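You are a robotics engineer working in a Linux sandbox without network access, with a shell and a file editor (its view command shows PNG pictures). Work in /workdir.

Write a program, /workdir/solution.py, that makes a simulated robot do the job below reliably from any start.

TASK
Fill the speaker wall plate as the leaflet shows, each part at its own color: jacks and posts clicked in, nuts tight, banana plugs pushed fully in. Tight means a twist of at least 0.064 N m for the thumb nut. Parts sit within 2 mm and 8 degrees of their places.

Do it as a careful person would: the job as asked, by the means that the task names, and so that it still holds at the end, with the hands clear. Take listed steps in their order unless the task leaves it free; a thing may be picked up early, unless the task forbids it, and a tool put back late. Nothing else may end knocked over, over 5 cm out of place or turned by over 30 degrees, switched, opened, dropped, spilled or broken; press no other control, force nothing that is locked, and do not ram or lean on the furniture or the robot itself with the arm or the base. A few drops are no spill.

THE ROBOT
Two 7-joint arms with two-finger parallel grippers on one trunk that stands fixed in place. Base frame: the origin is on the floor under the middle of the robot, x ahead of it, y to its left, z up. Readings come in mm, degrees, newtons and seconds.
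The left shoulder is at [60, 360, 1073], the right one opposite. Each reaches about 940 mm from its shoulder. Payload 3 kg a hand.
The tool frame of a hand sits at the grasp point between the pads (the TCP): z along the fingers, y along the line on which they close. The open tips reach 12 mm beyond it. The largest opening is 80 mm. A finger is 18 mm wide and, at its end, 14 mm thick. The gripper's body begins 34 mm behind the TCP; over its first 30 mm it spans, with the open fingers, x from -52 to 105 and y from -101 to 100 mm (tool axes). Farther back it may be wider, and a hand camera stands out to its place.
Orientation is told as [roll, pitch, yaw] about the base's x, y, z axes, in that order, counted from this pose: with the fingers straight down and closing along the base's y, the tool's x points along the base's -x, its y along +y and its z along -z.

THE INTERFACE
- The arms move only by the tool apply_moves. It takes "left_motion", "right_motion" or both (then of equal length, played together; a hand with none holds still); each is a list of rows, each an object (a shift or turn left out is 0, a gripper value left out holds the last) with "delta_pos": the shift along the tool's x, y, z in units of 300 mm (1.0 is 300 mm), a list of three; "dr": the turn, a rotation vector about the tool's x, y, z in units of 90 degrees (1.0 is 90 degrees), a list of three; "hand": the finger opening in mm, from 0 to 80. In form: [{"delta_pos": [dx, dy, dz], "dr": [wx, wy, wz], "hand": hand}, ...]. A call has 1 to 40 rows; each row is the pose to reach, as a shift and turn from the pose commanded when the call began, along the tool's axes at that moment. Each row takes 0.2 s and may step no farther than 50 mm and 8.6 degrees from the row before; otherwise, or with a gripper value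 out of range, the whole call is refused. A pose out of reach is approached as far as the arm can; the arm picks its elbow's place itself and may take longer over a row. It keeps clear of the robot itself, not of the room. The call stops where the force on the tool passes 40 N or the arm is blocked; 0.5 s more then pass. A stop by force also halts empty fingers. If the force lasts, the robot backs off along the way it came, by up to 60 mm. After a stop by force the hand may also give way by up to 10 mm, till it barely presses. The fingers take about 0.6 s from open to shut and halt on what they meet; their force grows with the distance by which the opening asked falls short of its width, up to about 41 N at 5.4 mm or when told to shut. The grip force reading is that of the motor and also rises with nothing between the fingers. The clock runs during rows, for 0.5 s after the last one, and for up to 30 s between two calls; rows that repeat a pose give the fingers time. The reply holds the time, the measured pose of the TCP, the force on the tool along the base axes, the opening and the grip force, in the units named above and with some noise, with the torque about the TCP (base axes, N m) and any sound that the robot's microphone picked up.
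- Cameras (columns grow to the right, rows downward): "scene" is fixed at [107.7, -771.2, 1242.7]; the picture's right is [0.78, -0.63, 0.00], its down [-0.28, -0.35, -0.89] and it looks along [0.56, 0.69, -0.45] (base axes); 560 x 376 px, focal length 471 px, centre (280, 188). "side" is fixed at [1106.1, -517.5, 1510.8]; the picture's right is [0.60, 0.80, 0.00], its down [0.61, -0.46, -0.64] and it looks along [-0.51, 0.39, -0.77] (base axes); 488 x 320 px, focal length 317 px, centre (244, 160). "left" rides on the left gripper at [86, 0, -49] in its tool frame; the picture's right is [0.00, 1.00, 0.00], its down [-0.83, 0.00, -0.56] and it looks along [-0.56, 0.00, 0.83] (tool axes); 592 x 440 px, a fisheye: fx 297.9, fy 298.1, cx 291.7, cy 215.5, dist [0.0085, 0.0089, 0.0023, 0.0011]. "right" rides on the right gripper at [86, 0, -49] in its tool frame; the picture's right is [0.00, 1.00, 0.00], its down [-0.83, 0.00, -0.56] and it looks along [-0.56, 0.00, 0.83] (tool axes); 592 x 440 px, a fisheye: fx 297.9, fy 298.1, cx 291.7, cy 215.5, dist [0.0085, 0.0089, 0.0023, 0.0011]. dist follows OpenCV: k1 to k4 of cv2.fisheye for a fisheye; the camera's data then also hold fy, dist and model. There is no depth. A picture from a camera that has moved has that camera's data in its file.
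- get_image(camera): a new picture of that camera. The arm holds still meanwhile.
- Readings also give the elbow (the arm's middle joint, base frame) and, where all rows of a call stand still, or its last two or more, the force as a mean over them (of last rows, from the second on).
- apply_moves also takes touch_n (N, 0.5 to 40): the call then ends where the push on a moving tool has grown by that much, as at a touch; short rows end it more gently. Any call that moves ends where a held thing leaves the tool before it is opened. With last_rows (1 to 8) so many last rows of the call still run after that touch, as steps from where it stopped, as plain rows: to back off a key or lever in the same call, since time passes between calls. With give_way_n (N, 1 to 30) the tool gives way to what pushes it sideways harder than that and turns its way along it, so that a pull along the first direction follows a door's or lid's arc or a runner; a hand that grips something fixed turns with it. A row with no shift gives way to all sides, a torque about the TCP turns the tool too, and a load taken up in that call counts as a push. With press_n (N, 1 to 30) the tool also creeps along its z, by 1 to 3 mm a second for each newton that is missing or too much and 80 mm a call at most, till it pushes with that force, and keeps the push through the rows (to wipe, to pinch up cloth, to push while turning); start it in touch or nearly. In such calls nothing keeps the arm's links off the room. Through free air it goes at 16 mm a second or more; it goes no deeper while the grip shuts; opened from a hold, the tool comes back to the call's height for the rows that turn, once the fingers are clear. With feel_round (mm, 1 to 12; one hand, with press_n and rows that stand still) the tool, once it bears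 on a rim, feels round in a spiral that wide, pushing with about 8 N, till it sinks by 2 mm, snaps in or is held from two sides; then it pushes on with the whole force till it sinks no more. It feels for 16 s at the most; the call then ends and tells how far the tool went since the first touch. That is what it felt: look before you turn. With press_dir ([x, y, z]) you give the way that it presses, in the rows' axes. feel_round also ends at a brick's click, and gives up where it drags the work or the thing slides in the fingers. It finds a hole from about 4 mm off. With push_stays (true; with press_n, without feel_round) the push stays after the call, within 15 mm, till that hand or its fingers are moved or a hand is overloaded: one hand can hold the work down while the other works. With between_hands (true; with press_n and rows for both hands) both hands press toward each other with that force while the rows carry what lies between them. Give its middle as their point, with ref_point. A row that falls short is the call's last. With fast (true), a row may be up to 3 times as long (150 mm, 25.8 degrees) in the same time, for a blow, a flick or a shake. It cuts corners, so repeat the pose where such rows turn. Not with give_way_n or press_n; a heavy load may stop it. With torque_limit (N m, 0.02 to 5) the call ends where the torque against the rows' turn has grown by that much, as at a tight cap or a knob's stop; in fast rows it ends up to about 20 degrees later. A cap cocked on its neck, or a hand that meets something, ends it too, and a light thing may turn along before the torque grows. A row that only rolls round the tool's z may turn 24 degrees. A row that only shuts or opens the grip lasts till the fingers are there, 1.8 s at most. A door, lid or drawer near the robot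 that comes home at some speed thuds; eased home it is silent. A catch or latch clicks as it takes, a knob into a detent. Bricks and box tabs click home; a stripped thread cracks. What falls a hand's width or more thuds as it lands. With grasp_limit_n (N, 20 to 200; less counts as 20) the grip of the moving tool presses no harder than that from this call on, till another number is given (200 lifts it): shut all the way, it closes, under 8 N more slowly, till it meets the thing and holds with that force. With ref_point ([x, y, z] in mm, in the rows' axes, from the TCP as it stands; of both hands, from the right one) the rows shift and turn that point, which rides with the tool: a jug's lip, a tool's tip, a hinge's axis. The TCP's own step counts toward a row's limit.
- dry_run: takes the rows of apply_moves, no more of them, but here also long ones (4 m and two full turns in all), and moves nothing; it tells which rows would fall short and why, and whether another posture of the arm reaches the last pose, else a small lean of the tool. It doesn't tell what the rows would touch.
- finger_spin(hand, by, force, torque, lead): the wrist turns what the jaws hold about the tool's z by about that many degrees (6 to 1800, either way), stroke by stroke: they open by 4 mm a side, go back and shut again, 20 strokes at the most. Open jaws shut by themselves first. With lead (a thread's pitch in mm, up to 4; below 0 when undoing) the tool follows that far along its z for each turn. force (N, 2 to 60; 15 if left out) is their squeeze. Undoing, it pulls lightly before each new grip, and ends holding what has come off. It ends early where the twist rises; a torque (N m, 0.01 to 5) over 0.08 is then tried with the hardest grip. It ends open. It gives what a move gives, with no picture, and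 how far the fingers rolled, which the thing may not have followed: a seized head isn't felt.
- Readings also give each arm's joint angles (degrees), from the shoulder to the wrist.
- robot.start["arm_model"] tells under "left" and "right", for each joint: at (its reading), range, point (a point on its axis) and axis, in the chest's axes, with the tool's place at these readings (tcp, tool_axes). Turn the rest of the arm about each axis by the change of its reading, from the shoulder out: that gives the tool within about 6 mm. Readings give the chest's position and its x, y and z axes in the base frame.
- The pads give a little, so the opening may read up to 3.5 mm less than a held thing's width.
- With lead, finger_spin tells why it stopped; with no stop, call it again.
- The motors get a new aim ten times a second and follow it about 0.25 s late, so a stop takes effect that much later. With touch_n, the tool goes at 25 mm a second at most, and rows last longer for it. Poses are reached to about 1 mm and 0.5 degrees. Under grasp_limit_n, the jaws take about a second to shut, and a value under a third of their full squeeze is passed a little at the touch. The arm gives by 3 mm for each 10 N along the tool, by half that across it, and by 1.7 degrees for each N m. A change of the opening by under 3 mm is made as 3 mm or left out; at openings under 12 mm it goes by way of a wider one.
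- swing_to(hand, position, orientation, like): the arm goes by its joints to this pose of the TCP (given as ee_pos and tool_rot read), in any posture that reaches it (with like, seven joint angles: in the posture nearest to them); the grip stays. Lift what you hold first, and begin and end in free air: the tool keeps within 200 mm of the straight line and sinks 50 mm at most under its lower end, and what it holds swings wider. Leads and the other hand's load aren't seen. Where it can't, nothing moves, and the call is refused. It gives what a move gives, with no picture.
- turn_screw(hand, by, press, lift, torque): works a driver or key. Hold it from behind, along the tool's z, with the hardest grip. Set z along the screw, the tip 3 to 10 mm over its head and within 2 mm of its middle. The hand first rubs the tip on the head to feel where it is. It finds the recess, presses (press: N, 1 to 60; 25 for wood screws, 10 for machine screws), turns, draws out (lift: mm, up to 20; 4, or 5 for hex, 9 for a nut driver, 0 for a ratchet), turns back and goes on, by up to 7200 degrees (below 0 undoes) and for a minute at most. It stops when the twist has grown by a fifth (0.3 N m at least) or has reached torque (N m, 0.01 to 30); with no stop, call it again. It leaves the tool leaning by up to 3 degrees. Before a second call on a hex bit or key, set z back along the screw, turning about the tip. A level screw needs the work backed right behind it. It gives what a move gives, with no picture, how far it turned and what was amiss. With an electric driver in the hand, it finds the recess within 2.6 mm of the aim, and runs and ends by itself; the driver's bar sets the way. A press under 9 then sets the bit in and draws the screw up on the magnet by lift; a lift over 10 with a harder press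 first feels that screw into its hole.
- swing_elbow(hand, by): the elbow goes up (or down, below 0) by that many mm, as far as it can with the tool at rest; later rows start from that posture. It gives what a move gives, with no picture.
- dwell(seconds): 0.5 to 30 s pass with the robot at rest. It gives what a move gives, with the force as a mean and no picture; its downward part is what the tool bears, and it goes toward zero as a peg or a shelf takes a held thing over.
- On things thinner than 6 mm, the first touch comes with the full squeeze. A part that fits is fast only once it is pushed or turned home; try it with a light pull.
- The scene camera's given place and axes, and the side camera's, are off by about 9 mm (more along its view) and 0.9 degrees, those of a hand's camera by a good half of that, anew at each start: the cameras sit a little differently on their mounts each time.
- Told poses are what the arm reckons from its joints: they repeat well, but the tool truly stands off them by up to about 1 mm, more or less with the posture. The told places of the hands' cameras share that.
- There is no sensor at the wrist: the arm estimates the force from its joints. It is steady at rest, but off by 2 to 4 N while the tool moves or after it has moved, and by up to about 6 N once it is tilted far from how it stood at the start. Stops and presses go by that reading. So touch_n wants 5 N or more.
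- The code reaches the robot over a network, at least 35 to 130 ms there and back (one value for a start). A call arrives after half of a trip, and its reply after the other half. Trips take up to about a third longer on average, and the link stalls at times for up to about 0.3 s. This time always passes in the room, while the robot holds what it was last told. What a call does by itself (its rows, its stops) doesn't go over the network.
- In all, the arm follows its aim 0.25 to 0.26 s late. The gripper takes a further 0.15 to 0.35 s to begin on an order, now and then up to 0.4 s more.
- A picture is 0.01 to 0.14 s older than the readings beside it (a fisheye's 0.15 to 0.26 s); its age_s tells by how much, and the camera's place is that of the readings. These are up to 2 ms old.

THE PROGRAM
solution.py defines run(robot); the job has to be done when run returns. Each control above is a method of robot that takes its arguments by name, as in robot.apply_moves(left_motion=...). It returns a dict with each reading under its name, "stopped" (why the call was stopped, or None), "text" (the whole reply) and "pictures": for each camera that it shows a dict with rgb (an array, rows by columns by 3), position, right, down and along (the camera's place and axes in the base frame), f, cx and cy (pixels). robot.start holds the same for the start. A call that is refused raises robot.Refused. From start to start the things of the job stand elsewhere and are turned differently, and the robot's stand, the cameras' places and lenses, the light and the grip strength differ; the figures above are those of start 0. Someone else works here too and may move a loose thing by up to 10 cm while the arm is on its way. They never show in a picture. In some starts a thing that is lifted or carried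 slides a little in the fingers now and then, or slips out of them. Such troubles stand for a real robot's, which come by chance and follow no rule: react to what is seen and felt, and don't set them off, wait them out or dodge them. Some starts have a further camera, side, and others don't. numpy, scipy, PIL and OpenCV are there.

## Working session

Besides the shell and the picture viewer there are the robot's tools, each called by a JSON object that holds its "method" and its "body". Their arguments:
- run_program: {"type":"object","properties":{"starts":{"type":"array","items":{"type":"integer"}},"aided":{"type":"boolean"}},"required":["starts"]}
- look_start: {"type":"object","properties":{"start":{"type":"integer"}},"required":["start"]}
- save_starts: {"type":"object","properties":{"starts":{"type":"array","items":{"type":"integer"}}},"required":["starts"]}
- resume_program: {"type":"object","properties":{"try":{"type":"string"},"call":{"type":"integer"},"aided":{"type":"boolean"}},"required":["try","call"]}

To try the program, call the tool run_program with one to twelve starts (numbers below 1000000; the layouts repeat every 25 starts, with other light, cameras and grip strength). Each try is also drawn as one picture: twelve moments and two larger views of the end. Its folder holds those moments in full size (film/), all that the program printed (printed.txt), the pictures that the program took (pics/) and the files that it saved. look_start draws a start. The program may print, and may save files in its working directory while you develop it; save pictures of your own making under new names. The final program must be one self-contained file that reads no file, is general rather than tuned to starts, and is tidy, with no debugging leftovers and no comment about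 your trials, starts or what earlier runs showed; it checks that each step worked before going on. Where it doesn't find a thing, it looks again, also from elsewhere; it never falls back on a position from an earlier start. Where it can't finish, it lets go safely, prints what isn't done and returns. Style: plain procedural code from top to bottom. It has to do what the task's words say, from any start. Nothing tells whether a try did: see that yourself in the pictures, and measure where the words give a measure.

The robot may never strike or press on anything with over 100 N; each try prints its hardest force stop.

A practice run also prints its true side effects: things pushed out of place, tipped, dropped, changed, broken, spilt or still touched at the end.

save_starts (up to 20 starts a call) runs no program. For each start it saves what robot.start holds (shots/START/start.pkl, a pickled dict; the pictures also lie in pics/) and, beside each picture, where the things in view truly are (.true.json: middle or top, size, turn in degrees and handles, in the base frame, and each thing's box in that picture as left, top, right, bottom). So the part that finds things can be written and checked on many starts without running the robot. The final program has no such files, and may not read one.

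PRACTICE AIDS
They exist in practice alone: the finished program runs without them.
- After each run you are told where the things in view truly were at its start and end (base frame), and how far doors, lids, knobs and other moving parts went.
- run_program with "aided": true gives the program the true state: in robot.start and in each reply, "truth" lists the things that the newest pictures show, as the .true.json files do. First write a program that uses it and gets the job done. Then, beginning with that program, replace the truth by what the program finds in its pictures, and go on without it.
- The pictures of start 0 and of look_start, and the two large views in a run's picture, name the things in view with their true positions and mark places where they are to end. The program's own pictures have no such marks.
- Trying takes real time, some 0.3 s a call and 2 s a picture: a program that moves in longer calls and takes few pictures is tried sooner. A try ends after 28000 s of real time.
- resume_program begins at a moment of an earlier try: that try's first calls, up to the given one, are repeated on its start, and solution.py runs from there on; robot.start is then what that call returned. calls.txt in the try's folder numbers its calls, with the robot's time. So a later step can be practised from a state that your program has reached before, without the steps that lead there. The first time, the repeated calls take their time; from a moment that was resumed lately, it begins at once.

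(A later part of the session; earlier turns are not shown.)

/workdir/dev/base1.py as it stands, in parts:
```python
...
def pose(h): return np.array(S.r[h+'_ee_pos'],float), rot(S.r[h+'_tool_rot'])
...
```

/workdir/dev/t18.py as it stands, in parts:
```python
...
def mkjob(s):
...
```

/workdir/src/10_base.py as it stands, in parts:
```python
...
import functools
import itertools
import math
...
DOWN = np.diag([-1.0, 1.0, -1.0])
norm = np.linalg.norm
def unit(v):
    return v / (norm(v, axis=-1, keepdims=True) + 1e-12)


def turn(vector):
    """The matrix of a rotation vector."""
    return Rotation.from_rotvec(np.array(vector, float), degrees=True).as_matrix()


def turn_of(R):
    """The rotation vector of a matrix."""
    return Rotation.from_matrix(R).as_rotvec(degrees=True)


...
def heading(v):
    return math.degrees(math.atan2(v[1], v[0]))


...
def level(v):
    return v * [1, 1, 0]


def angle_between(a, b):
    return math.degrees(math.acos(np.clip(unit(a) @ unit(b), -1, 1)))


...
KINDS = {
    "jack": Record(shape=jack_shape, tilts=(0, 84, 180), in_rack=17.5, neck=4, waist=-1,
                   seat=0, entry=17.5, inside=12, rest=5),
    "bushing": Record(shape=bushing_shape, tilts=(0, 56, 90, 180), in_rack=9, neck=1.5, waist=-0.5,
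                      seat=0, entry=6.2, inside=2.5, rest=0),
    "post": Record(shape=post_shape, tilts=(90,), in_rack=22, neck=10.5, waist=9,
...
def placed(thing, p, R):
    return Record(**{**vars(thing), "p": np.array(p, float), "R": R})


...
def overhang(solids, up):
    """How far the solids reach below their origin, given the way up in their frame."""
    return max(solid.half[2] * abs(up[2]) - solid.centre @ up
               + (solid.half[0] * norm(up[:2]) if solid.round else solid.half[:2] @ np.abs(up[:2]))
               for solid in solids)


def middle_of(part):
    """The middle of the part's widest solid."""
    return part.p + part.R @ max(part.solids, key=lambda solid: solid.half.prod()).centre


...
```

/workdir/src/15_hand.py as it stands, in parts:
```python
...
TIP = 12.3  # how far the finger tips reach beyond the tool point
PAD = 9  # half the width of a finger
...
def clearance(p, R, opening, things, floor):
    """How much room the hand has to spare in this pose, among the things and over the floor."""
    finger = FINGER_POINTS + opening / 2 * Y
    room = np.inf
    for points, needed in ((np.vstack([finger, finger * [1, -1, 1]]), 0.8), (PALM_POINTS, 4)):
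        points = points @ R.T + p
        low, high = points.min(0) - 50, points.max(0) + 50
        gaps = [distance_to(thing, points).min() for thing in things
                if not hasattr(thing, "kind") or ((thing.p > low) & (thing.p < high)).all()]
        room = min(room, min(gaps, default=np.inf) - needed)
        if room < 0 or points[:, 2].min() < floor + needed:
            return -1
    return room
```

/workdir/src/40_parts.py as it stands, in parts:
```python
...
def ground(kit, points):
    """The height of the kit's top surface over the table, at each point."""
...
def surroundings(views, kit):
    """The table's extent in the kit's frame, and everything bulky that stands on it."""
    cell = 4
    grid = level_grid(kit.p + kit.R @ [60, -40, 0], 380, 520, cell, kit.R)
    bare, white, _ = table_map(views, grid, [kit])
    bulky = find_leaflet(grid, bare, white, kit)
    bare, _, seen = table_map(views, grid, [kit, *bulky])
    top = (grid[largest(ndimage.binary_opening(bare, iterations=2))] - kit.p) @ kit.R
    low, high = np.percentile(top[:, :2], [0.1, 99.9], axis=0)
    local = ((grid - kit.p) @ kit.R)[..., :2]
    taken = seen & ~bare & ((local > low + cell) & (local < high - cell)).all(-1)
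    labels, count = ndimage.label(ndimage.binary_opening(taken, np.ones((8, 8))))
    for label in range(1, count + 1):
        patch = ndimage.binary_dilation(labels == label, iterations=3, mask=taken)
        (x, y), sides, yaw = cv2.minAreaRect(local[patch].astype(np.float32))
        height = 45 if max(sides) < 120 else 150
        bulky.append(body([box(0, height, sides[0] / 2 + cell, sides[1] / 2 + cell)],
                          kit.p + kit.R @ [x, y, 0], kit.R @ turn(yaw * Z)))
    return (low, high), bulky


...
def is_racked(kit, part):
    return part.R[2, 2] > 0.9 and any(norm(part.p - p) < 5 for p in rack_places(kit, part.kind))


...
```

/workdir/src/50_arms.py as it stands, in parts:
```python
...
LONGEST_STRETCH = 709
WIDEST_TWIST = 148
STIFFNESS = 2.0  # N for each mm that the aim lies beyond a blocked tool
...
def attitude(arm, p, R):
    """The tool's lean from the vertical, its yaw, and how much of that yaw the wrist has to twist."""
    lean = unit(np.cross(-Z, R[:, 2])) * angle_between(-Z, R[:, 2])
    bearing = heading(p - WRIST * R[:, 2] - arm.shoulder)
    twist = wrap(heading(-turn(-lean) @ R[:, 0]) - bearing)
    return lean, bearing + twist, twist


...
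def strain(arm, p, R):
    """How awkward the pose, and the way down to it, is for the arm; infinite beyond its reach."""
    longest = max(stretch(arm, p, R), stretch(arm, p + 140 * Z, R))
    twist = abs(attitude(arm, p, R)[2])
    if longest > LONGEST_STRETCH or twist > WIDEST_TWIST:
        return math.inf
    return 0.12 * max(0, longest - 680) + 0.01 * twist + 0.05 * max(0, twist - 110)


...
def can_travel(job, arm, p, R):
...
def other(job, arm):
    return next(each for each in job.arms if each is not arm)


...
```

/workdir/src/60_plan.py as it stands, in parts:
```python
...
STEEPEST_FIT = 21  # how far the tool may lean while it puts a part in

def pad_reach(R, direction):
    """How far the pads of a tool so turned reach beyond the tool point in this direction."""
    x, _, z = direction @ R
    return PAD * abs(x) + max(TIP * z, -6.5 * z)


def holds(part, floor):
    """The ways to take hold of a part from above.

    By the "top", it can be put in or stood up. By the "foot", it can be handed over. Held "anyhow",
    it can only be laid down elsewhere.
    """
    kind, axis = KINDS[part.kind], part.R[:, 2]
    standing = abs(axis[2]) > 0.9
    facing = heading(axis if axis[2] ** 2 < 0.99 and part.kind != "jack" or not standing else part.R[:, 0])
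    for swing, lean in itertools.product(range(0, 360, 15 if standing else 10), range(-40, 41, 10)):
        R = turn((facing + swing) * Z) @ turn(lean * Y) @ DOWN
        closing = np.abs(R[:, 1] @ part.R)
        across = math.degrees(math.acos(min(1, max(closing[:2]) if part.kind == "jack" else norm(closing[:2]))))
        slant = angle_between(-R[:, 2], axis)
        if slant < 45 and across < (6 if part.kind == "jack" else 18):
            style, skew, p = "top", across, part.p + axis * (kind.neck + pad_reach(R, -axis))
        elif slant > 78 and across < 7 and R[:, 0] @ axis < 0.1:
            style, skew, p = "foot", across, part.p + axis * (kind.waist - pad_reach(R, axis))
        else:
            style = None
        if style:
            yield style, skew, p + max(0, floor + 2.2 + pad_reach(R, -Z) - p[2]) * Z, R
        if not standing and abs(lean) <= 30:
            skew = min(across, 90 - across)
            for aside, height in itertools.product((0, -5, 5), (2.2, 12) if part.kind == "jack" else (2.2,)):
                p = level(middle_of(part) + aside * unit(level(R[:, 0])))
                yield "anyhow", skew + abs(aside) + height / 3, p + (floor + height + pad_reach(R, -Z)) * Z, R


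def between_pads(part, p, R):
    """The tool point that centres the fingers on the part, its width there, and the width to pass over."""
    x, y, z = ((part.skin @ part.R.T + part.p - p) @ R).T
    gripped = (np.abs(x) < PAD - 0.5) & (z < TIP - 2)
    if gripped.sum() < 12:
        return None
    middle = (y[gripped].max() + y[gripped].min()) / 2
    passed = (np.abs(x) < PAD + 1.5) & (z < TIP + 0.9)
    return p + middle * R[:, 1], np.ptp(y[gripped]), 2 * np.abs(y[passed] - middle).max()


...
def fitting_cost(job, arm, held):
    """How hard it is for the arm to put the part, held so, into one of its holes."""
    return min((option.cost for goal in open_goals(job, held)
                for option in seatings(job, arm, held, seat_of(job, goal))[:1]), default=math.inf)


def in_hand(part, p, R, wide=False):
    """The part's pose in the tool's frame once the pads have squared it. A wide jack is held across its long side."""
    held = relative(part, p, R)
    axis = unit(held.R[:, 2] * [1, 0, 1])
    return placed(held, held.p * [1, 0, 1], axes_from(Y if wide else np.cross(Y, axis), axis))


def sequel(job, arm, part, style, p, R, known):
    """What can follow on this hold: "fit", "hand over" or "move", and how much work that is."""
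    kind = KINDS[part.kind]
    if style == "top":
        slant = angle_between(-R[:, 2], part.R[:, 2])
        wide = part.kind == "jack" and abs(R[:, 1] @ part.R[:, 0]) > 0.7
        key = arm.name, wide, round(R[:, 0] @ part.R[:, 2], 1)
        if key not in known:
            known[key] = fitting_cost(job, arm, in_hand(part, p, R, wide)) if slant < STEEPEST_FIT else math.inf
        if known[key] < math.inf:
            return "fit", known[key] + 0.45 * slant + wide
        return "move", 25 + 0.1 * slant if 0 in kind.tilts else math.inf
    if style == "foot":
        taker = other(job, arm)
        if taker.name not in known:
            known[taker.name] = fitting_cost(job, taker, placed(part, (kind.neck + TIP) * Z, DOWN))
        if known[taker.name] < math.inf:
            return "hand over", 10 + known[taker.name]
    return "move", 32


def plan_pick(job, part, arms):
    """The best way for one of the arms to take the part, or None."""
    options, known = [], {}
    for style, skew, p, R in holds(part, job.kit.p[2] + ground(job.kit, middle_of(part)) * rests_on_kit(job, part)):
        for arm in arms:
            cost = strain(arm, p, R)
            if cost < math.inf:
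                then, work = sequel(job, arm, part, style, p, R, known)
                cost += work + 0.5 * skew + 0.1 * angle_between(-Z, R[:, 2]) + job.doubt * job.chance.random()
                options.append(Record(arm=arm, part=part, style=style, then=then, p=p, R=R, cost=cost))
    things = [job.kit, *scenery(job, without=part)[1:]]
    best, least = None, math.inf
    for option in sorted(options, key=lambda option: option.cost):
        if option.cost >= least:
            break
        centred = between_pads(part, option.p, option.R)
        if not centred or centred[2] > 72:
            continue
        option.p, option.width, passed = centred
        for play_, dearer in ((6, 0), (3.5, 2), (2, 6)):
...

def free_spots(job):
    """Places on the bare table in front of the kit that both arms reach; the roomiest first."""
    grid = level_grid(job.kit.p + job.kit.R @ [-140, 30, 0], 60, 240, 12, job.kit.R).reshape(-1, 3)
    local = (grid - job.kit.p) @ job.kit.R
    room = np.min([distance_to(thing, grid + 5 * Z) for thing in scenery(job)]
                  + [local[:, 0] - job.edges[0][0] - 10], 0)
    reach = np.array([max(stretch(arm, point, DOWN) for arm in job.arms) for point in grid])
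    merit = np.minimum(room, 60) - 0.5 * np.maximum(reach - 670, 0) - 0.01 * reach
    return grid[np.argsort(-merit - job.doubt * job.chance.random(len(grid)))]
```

View /workdir/v/a.png

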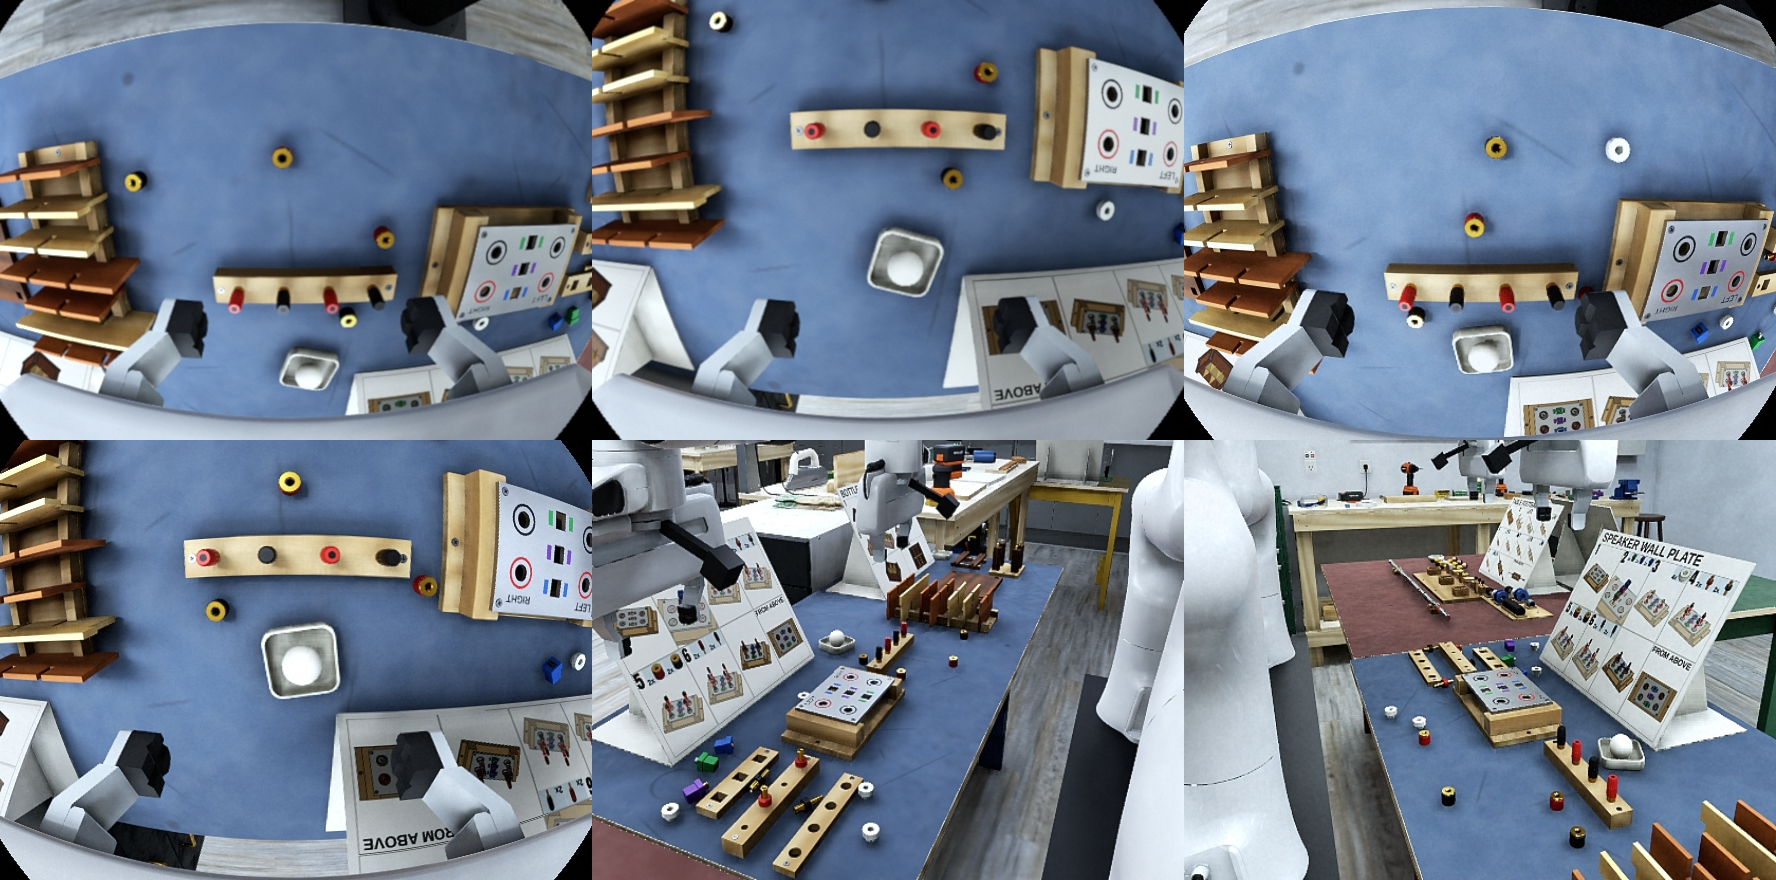

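```bash
cd /workdir && python3 - <<'E'
p='src/60_plan.py'; s=open(p).read()
a=s.index("def pad_reach"); b=s.index("def between_pads")
s=s[:a]+'''def pad_reach(R, direction):
    """How far the pads of a tool so turned reach beyond the tool point in this direction."""
    x, _, z = direction @ R
    return PAD * abs(x) + max(TIP * z, -6.5 * z)


def holds(part, floor, racked):
    """The ways to take hold of a part from above: the style, how ill it suits the part, and the tool's pose.

    By the "top", it can be put in or stood up. By the "foot", it can be handed over. Held "anyhow",
    it can only be laid down elsewhere.
    """
    kind, axis = KINDS[part.kind], part.R[:, 2]
    standing = abs(axis[2]) > 0.9
    facing = heading(part.R[:, 0] if standing and (part.kind == "jack" or axis[2] ** 2 > 0.99) else axis)
    rolls = (0, -10, 10) if standing and part.kind != "jack" and not racked else (0,)
    for swing, lean, roll in itertools.product(range(0, 360, 15 if standing else 10), range(-40, 41, 8), rolls):
        R = turn((facing + swing) * Z) @ turn(lean * Y) @ turn(roll * X) @ DOWN
        closing = np.abs(R[:, 1] @ part.R)
        across = math.degrees(math.acos(min(1, max(closing[:2]) if part.kind == "jack" else norm(closing[:2]))))
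        slant = angle_between(-R[:, 2], axis)
        lowest = floor + 2.2 + pad_reach(R, -Z) + 0.5 * abs(roll)
        if slant < 45 and across < (6 if part.kind == "jack" else 18):
            p = part.p + axis * (kind.neck + pad_reach(R, -axis))
            yield "top", across, p + max(0, lowest - p[2]) * Z, R
        elif slant > 78 and across < 7 and R[:, 0] @ axis < 0.1:
            p = part.p + axis * (kind.waist - pad_reach(R, axis))
            yield "foot", across, p + max(0, lowest - p[2]) * Z, R
        if not standing:
            for aside, higher in itertools.product((0, -5, 5), (0, 5, 9.8) if part.kind == "jack" else (0,)):
                p = level(middle_of(part) + aside * unit(level(R[:, 0]))) + (lowest + higher) * Z
                yield "anyhow", min(across, 90 - across) + abs(aside) + higher, p, R


'''+s[b:]
a=s.index("def sequel"); b=s.index("def free_spots")
s=s[:a]+'''def sequel(job, arm, part, style, p, R, known):
    """What can follow on this hold: "fit", "hand over" or "move", and how much work that is."""
    kind = KINDS[part.kind]
    if style == "top":
        wide = part.kind == "jack" and abs(R[:, 1] @ part.R[:, 0]) > 0.7
        held = in_hand(part, p, R, wide)
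        slant = angle_between(-Z, held.R[:, 2])
        key = arm.name, wide, round(held.R[0, 2], 1)
        if key not in known:
            known[key] = fitting_cost(job, arm, held) if slant < STEEPEST_FIT else math.inf
        if known[key] < math.inf:
            return "fit", known[key] + 0.45 * slant + wide
        return "move", 25 + 0.1 * slant if 0 in kind.tilts else math.inf
    if style == "foot":
        taker = other(job, arm)
        if taker.name not in known:
            known[taker.name] = fitting_cost(job, taker, placed(part, (kind.neck + TIP) * Z, DOWN))
        if known[taker.name] < math.inf:
            return "hand over", 10 + known[taker.name]
    return "move", 32


def options_for(job, part, arms):
    """The holds on a part that the arms can reach, each with its cost if nothing is in the way."""
    under = ground(job.kit, middle_of(part))
    on_kit = part.p[2] - overhang(part.solids, part.R[2]) > job.kit.p[2] + under - 3
    known = {}
    for style, skew, p, R in holds(part, job.kit.p[2] + under * on_kit, is_racked(job.kit, part)):
        for arm in arms:
            cost = strain(arm, p, R)
            if cost < math.inf:
                then, work = sequel(job, arm, part, style, p, R, known)
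                cost += work + 0.5 * skew + 0.1 * angle_between(-Z, R[:, 2]) + job.doubt * job.chance.random()
                cost += 200 * max(0, 0.8 - part.share - part.match) + 0.01 * norm(turn_of(R @ arm.R.T))
                yield Record(arm=arm, part=part, style=style, then=then, p=p, R=R, cost=cost, opening=None)


def with_room(job, option):
    """The option with the opening that suits the room around the part, and the cost of a tight fit; or None."""
    centred = between_pads(option.part, option.p, option.R)
    if not centred or centred[2] > 70:
        return None
    p, width, passed = centred
    things = [job.kit] + [part for part in job.fitted + job.loose if part is not option.part]
    fits = []
    for margin, cost in ((2, 6), (3.5, 2), (6, 0)):
        room = clearance(p, option.R, passed + 2 * margin, things, job.kit.p[2])
        if room < 0:
            break
        fits.append((cost + 2.5 * max(0, 2.5 - room), passed + 2 * margin))
    if not fits:
        return None
    cost, opening = min(fits)
    room = min(clearance(p + higher * Z, option.R, opening, job.bulky, 0) for higher in (0, 50, 140))
    if room < -14:
        return None
    cost += option.cost + 0.5 * max(0, 8 - room) + 4 * max(0, -room)
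    return Record(**{**vars(option), "p": p, "width": width, "opening": opening, "cost": cost, "room": room})


def plan_pick(job, parts, arms):
    """The easiest way for one of the arms to take one of the parts, or None."""
    options = [option for part in parts for option in options_for(job, part, arms) if option.cost < math.inf]
    queue = [(option.cost, number, option) for number, option in enumerate(options)]
    heapq.heapify(queue)
    while queue:
        _, number, option = heapq.heappop(queue)
        if option.opening is None:
            option = with_room(job, option)
            if option:
                heapq.heappush(queue, (option.cost, number, option))
        elif can_travel(job, option.arm, option.p, option.R):
            return option
    return None


'''+s[b:]
open(p,'w').write(s)
p='src/15_hand.py'; s=open(p).read()
s=s.replace('''        if room < 0 or points[:, 2].min() < floor + needed:
            return -1
''','''        if points[:, 2].min() < floor + needed:
            return -math.inf
''')
open(p,'w').write(s)
p='src/10_base.py'; s=open(p).read(); s=s.replace("import itertools","import heapq\nimport itertools"); open(p,'w').write(s)
p='src/50_arms.py'; s=open(p).read(); s=s.replace("WIDEST_TWIST = 148","WIDEST_TWIST = 156").replace("0.05 * max(0, twist - 110)","0.05 * max(0, twist - 110) + 0.5 * max(0, twist - 145)"); open(p,'w').write(s)
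p='src/40_parts.py'; s=open(p).read(); s=s.replace("else 150","else 110"); open(p,'w').write(s)
E
cd dev; cat > t19.py <<'E'
from t18 import *
import t18
from collections import Counter
t18.can_travel=lambda *a:True
cnt=Counter()
for s in map(int,sys.argv[1].split(',')) if len(sys.argv)>1 else range(25):
    job=mkjob(s); t0=time.time(); o=[]
    for a in job.arms: a.R=DOWN
    for p in job.loose: p.share=p.match=1
    for k in KINDS:
      while any(p.kind==k for p in job.loose):
        parts=[p for p in job.loose if p.kind==k]
        pl=plan_pick(job,parts,job.arms)
        if pl is None:
            o+=[f'{k}{(middle_of(p)-job.kit.p).astype(int)[:2]}@{heading(p.R[:,2]):.0f} NONE' for p in parts]; job.loose=[p for p in job.loose if p.kind!=k]; continue
        part=pl.part; c=(middle_of(part)-job.kit.p).astype(int); job.loose=[p for p in job.loose if p is not part]
        room=clearance(pl.p,pl.R,pl.opening,[job.kit]+job.loose,740)
        cnt[part.kind,pl.then]+=1
        sk=math.degrees(math.asin(min(1,abs(pl.R[:,1]@part.R[:,2]))))
        if (pl.then=='move' and (15<sk<75 or pl.cost>45)) or pl.room<0 or (pl.then=='fit' and pl.cost>10): o.append(f"{part.kind}{c[0]},{c[1]} {pl.arm.name[0]} {pl.then[:4]}/{pl.style[:3]} sk{sk:.0f} lean{angle_between(-Z,pl.R[:,2]):.0f} tw{attitude(pl.arm,pl.p,pl.R)[2]:.0f} room{room:.1f}/{pl.room:.0f} o{pl.opening:.0f}/{pl.width:.0f}")
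    print(s,'%.0fs'%(time.time()-t0),' | '.join(o),flush=True)
print(cnt)
E
(python3 t19.py 0,1,2,3,4,5,6,7,8,9,10,11,12 >a.log 2>&1 & python3 t19.py 13,14,15,16,17,18,19,20,21,22,23,24 > b.log 2>&1; wait); cat a.log b.log
```

```text
0 14s jack125,191 r move/any sk20 lean40 tw-153 room12.7/24 o39/17 | bushing134,-2 r fit/top sk0 lean16 tw149 room5.3/-3 o33/21 | post22,215 l move/any sk70 lean8 tw23 room2.7/141 o57/45
1 11s bushing29,236 r fit/top sk10 lean13 tw-27 room4.3/104 o34/22
2 13s 
3 18s post20,275 l move/any sk70 lean0 tw6 room3.5/105 o59/36 | post16,131 l move/any sk70 lean8 tw-73 room1.4/73 o57/45
4 13s 
5 26s post-53,238 l move/any sk70 lean8 tw27 room2.5/200 o57/45 | nut-91,-420 r move/top sk9 lean26 tw-42 room20.2/-11 o31/18
6 14s bushing-73,-49 r fit/top sk10 lean13 tw-30 room1.7/198 o35/22 | bushing124,67 l move/top sk9 lean26 tw-5 room1.3/-4 o35/21 | post27,264 l move/any sk30 lean0 tw5 room3.4/102 o32/19
7 20s post18,263 l move/any sk70 lean0 tw29 room4.7/104 o59/36
8 22s 
9 31s post[ 21 239]@-100 NONE | post[ 21 285]@-133 NONE
10 13s bushing137,326 l fit/top sk10 lean19 tw24 room10.4/37 o34/22
11 33s jack153,295 l hand/foo sk0 lean16 tw20 room8.1/-5 o31/16 | jack88,103 r move/any sk69 lean8 tw-31 room3.8/8 o44/31 | post21,290 l move/any sk70 lean0 tw18 room2.8/74 o59/36 | post-57,318 l move/any sk70 lean0 tw21 room2.6/149 o57/45 | post22,200 l move/any sk70 lean0 tw24 room1.1/73 o57/45
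12 18s post21,260 l move/any sk70 lean0 tw29 room5.3/100 o57/45
Counter({('plug', 'fit'): 52, ('bushing', 'fit'): 51, ('nut', 'fit'): 51, ('post', 'move'): 30, ('post', 'fit'): 14, ('jack', 'move'): 9, ('post', 'hand over'): 6, ('jack', 'fit'): 5, ('jack', 'hand over'): 4, ('nut', 'move'): 1, ('bushing', 'move'): 1})
13 39s post-55,266 l move/any sk60 lean8 tw33 room2.9/196 o58/39 | post28,232 l move/any sk60 lean24 tw29 room0.6/59 o42/26 | post29,284 l move/any sk60 lean0 tw9 room3.8/120 o56/38
14 13s post26,120 l move/any sk20 lean8 tw-62 room1.1/49 o31/19
15 17s post[95 42]@-37 NONE
16 15s post20,266 l move/any sk70 lean0 tw16 room4.3/104 o59/36 | post11,130 r move/any sk60 lean8 tw-119 room2.3/66 o58/39
17 25s jack97,216 l move/any sk0 lean16 tw51 room2.7/16 o32/18 | post26,301 l move/any sk60 lean0 tw4 room2.0/132 o56/38
18 29s jack135,69 r move/any sk20 lean0 tw-4 room5.9/8 o36/23
19 16s post-39,277 l move/any sk70 lean0 tw25 room2.3/163 o57/45 | nut-54,-395 r fit/top sk0 lean16 tw-66 room18.8/6 o29/17
20 23s post19,158 r move/any sk20 lean0 tw-22 room0.9/112 o31/19
21 23s 
22 16s bushing130,230 l fit/top sk0 lean16 tw11 room10.5/27 o33/21 | post31,172 l move/any sk70 lean0 tw17 room1.0/95 o57/45
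23 18s post33,318 l move/any sk20 lean16 tw30 room2.2/86 o31/19
24 18s bushing31,245 r fit/top sk10 lean13 tw-28 room0.6/101 o35/22
Counter({('nut', 'fit'): 48, ('plug', 'fit'): 48, ('bushing', 'fit'): 47, ('post', 'move'): 24, ('post', 'fit'): 16, ('jack', 'move'): 11, ('post', 'hand over'): 7, ('jack', 'fit'): 5, ('jack', 'hand over'): 2, ('bushing', 'move'): 1})
```

```bash
cd /workdir; wc -l src/*; cat src/10_base.py src/15_hand.py
```

```text
  206 src/10_base.py
   32 src/15_hand.py
  229 src/20_sight.py
   63 src/30_plate.py
  235 src/40_parts.py
  189 src/50_arms.py
  159 src/55_survey.py
  171 src/60_plan.py
 1284 total
"""Fills a speaker wall plate: jacks, bushings, binding posts, thumb nuts, banana plugs.

Lengths are in mm, angles in degrees, forces in N. A pose is a point p and a matrix R
whose columns are the axes, both in the robot's base frame.
"""
import functools
import heapq
import itertools
import math
import re
from types import SimpleNamespace as Record

import cv2
import numpy as np
from scipy import ndimage
from scipy.optimize import least_squares
from scipy.spatial.transform import Rotation

# ------------------------------------------------------------------ geometry

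X, Y, Z = np.eye(3)
EYE = np.eye(3)
DOWN = np.diag([-1.0, 1.0, -1.0])
norm = np.linalg.norm


def unit(v):
    return v / (norm(v, axis=-1, keepdims=True) + 1e-12)


def turn(vector):
    """The matrix of a rotation vector."""
    return Rotation.from_rotvec(np.array(vector, float), degrees=True).as_matrix()


def turn_of(R):
    """The rotation vector of a matrix."""
    return Rotation.from_matrix(R).as_rotvec(degrees=True)


def axes_from(x, z):
    z = unit(z)
    x = unit(x - z * (x @ z))
    return np.stack([x, np.cross(z, x), z], 1)


def heading(v):
    return math.degrees(math.atan2(v[1], v[0]))


def wrap(angle):
    return (angle + 180) % 360 - 180


def level(v):
    return v * [1, 1, 0]


def angle_between(a, b):
    return math.degrees(math.acos(np.clip(unit(a) @ unit(b), -1, 1)))


# ------------------------------------------------------------------ the things of the job

OTHER, WHITE, BLACK, RED, GOLD, GREEN, PURPLE, BLUE, WOOD, LIT_WOOD, INK, HOLE, SHINE, TABLE = range(14)
NAMES = {WHITE: "white", BLACK: "black", RED: "red", GREEN: "green", PURPLE: "purple", BLUE: "blue"}


def box(z0, z1, half_x, half_y, colour=OTHER, x=0.0, y=0.0):
    return Record(round=False, colour=colour, centre=np.array([x, y, (z0 + z1) / 2]),
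                  half=np.array([half_x, half_y, (z1 - z0) / 2]))


def rod(z0, z1, radius, colour=OTHER, x=0.0, y=0.0):
    solid = box(z0, z1, radius, radius, colour, x, y)
    solid.round = True
    return solid


def body(solids, p, R):
    return Record(solids=solids, p=np.array(p, float), R=R)


# The kit, in its own frame: the origin is on the table under the middle of the plate.
PLATE_TOP = 44.5
JACK_HOLES = [(0, 0), (33, 0), (-33, 0)]
POST_HOLES = [(24, -52), (-24, -52), (24, 52), (-24, 52)]
PLATE = [box(38, PLATE_TOP, 57, 81.5, WHITE, 4)]
MARKS = ([rod(PLATE_TOP, PLATE_TOP + 0.02, 14.25, INK, x, y) for x, y in POST_HOLES]
         + [rod(PLATE_TOP, PLATE_TOP + 0.04, 12.05, WHITE, x, y) for x, y in POST_HOLES]
         + [box(PLATE_TOP, PLATE_TOP + 0.02, 6.9, 2.9, INK, x, y)
            for x, _ in JACK_HOLES for y in (-16, 16)])
OPENINGS = ([rod(PLATE_TOP, PLATE_TOP + 0.06, 7.1, HOLE, x, y) for x, y in POST_HOLES]
            + [box(PLATE_TOP, PLATE_TOP + 0.06, 8.3, 7.4, HOLE, x, y) for x, y in JACK_HOLES])
CRADLE = [box(0, 10, 66, 115, WOOD, 4), box(10, 38, 66, 14.5, WOOD, 4, 83.5), box(10, 38, 66, 14.5, WOOD, 4, -83.5)]
RACKS = {"bushing": box(0, 9, 16, 95, WOOD, -86, 250), "post": box(0, 19.3, 16, 95, WOOD, -11, 250),
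         "jack": box(0, 11, 18, 75, WOOD, 64, 230), "plug": box(0, 19.3, 16, 95, WOOD, 24, -250)}
SLOTS = {"bushing": [(-86, 181 + 46 * i) for i in range(4)], "post": [(-11, 181 + 46 * i) for i in range(4)],
         "jack": [(64, 182.5 + 47.5 * i) for i in range(3)], "plug": [(24, -181 - 46 * i) for i in range(4)]}
RACK_HOLES = ([rod(9, 9.06, 7.5, HOLE, *slot) for slot in SLOTS["bushing"]]
              + [rod(19.3, 19.36, 4.3, HOLE, *slot) for slot in SLOTS["post"]]
              + [box(11, 11.06, 9.3, 8.4, HOLE, *slot) for slot in SLOTS["jack"]])
RACK_TOPS = [box(2 * rack.half[2], 2 * rack.half[2] + 0.03, *rack.half[:2], LIT_WOOD, *rack.centre[:2])
             for rack in RACKS.values()]
FIXTURES = PLATE + CRADLE + list(RACKS.values())


def jack_shape(colour):
    solids = [box(-17.5, 0, 8.2, 7.3, colour), box(0, 8.2, 10, 9, colour)]
    if colour == BLUE:
        return solids + [box(8.2, 8.25, 5.4, 4, HOLE)]
    return solids + [rod(8.2, 16.5, 4.1, WHITE) if colour == GREEN else rod(8.2, 16.2, 3.6, GOLD)]


def post_shape(colour):
    return [rod(-22, 0, 3.2, GOLD), rod(0, 9.5, 8.5, colour), rod(9.5, 23, 4.1, GOLD), rod(23, 23.05, 2.2, HOLE)]


def bushing_shape(colour):
    return [rod(-6.2, 0, 6.4, colour), rod(0, 8.1, 10.5, colour), rod(8.1, 8.15, 3.5, HOLE)]


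def nut_shape(colour):
    return [rod(0, 16, 8.6, colour), rod(16, 17.2, 8.2, SHINE), rod(17.2, 17.25, 3.3, HOLE)]


def plug_shape(colour):
    return [rod(-19, 0, 2, GOLD), rod(0, 5, 5, GOLD), rod(5, 32, 6.2, colour)]


# The kinds of parts, in the leaflet's order. A part's origin lies on its axis, at the shoulder on which
# it rests when it is home, and z points to its top.
#   tilts: how it can rest on the table.     in_rack: the origin's height when it stands in its rack.
#   neck, waist: fingers hold it above the neck to put it in, and below the waist to hand it over.
#   seat: the origin's height over the plate when it is home. Counted from there, it meets its opening
#   at entry, is safely in at inside, and slides down to rest without force.
KINDS = {
    "jack": Record(shape=jack_shape, tilts=(0, 84, 180), in_rack=17.5, neck=4, waist=-1,
                   seat=0, entry=17.5, inside=12, rest=5),
    "bushing": Record(shape=bushing_shape, tilts=(0, 56, 90, 180), in_rack=9, neck=1.5, waist=-0.5,
                      seat=0, entry=6.2, inside=2.5, rest=0),
    "post": Record(shape=post_shape, tilts=(90,), in_rack=22, neck=10.5, waist=9,
                   seat=8.4, entry=22, inside=15, rest=2),
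    "nut": Record(shape=nut_shape, tilts=(0, 90, 180), in_rack=None, neck=7, waist=6,
                  seat=17.9, entry=13.5, inside=7, rest=3),
    "plug": Record(shape=plug_shape, tilts=(90,), in_rack=20, neck=17, waist=15,
                   seat=35, entry=19, inside=10, rest=0),
}


def skin(solid, spacing):
    """Points all over a solid's surface."""
    steps = [np.linspace(-1, 1, 2 * math.ceil(half / spacing) + 1) for half in solid.half]
    points = np.array([point for point in itertools.product(*steps) if max(map(abs, point)) == 1])
    if solid.round:
        points[:, :2] = unit(points[:, :2]) * np.abs(points[:, :2]).max(1, keepdims=True)
    return solid.centre + points * solid.half


@functools.lru_cache(None)
def model_of(kind, colour):
    solids = KINDS[kind].shape(colour)
    return Record(kind=kind, colour=colour, solids=solids, skin=np.vstack([skin(solid, 2) for solid in solids]))


def part_at(kind, colour, p, R):
    return placed(model_of(kind, colour), p, R)


def placed(thing, p, R):
    return Record(**{**vars(thing), "p": np.array(p, float), "R": R})


def carried(thing, p, R):
    """A thing whose pose is given in the frame p, R, with its pose in the base frame."""
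    return placed(thing, p + R @ thing.p, R @ thing.R)


def relative(thing, p, R):
    """A thing with its pose in the frame p, R."""
    return placed(thing, (thing.p - p) @ R, R.T @ thing.R)


def overhang(solids, up):
    """How far the solids reach below their origin, given the way up in their frame."""
    return max(solid.half[2] * abs(up[2]) - solid.centre @ up
               + (solid.half[0] * norm(up[:2]) if solid.round else solid.half[:2] @ np.abs(up[:2]))
               for solid in solids)


def middle_of(part):
    """The middle of the part's widest solid."""
    return part.p + part.R @ max(part.solids, key=lambda solid: solid.half.prod()).centre


def distance_to(thing, points):
    """How far each point is from the thing; below 0 inside it."""
    local = (points - thing.p) @ thing.R
    nearest = np.full(len(points), np.inf)
    for solid in thing.solids:
        offset = np.abs(local - solid.centre)
        if solid.round:
            offset[:, :2] = np.hypot(offset[:, 0], offset[:, 1])[:, None] * [1, 0] - [0, 1e3]
        beyond = offset - solid.half
        nearest = np.minimum(nearest, norm(np.maximum(beyond, 0), axis=1) + np.minimum(beyond.max(1), 0))
    return nearest


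# ------------------------------------------------------------------ the hand's shape

TIP = 12.3  # how far the finger tips reach beyond the tool point
PAD = 9  # half the width of a finger
WRIST = 207  # how far the wrist lies behind the tool point
PALM = [box(-115, -35, 26, 101), box(-84, -44, 13, 17, x=-40), box(-85, -44, 18, 14, x=95),
        box(-125, -80, 35, 14, x=60), rod(-260, -105, 48), rod(-290, -150, 62, x=-30)]
FINGER = [box(-6.5, TIP, PAD, 7, y=7), box(-20, -6.5, 10, 10, y=12), box(-35, -20, 10.5, 13, y=18)]
PALM_POINTS = np.vstack([skin(solid, 13 if solid.half.max() < 110 and not solid.round else 30) for solid in PALM])
FINGER_POINTS = np.vstack([skin(solid, spacing) for solid, spacing in zip(FINGER, (3.5, 7, 7))])


def hand_shape(opening):
    return PALM + [Record(**{**vars(solid), "centre": (solid.centre + opening / 2 * Y) * [1, side, 1]})
                   for solid in FINGER for side in (1, -1)]


def clearance(p, R, opening, things, floor):
    """How much room the hand has to spare in this pose, among the things and over the floor."""
    finger = FINGER_POINTS + opening / 2 * Y
    room = np.inf
    for points, needed in ((np.vstack([finger, finger * [1, -1, 1]]), 0.8), (PALM_POINTS, 4)):
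        points = points @ R.T + p
        low, high = points.min(0) - 50, points.max(0) + 50
        gaps = [distance_to(thing, points).min() for thing in things
                if not hasattr(thing, "kind") or ((thing.p > low) & (thing.p < high)).all()]
        room = min(room, min(gaps, default=np.inf) - needed)
        if points[:, 2].min() < floor + needed:
            return -math.inf
    return room
```

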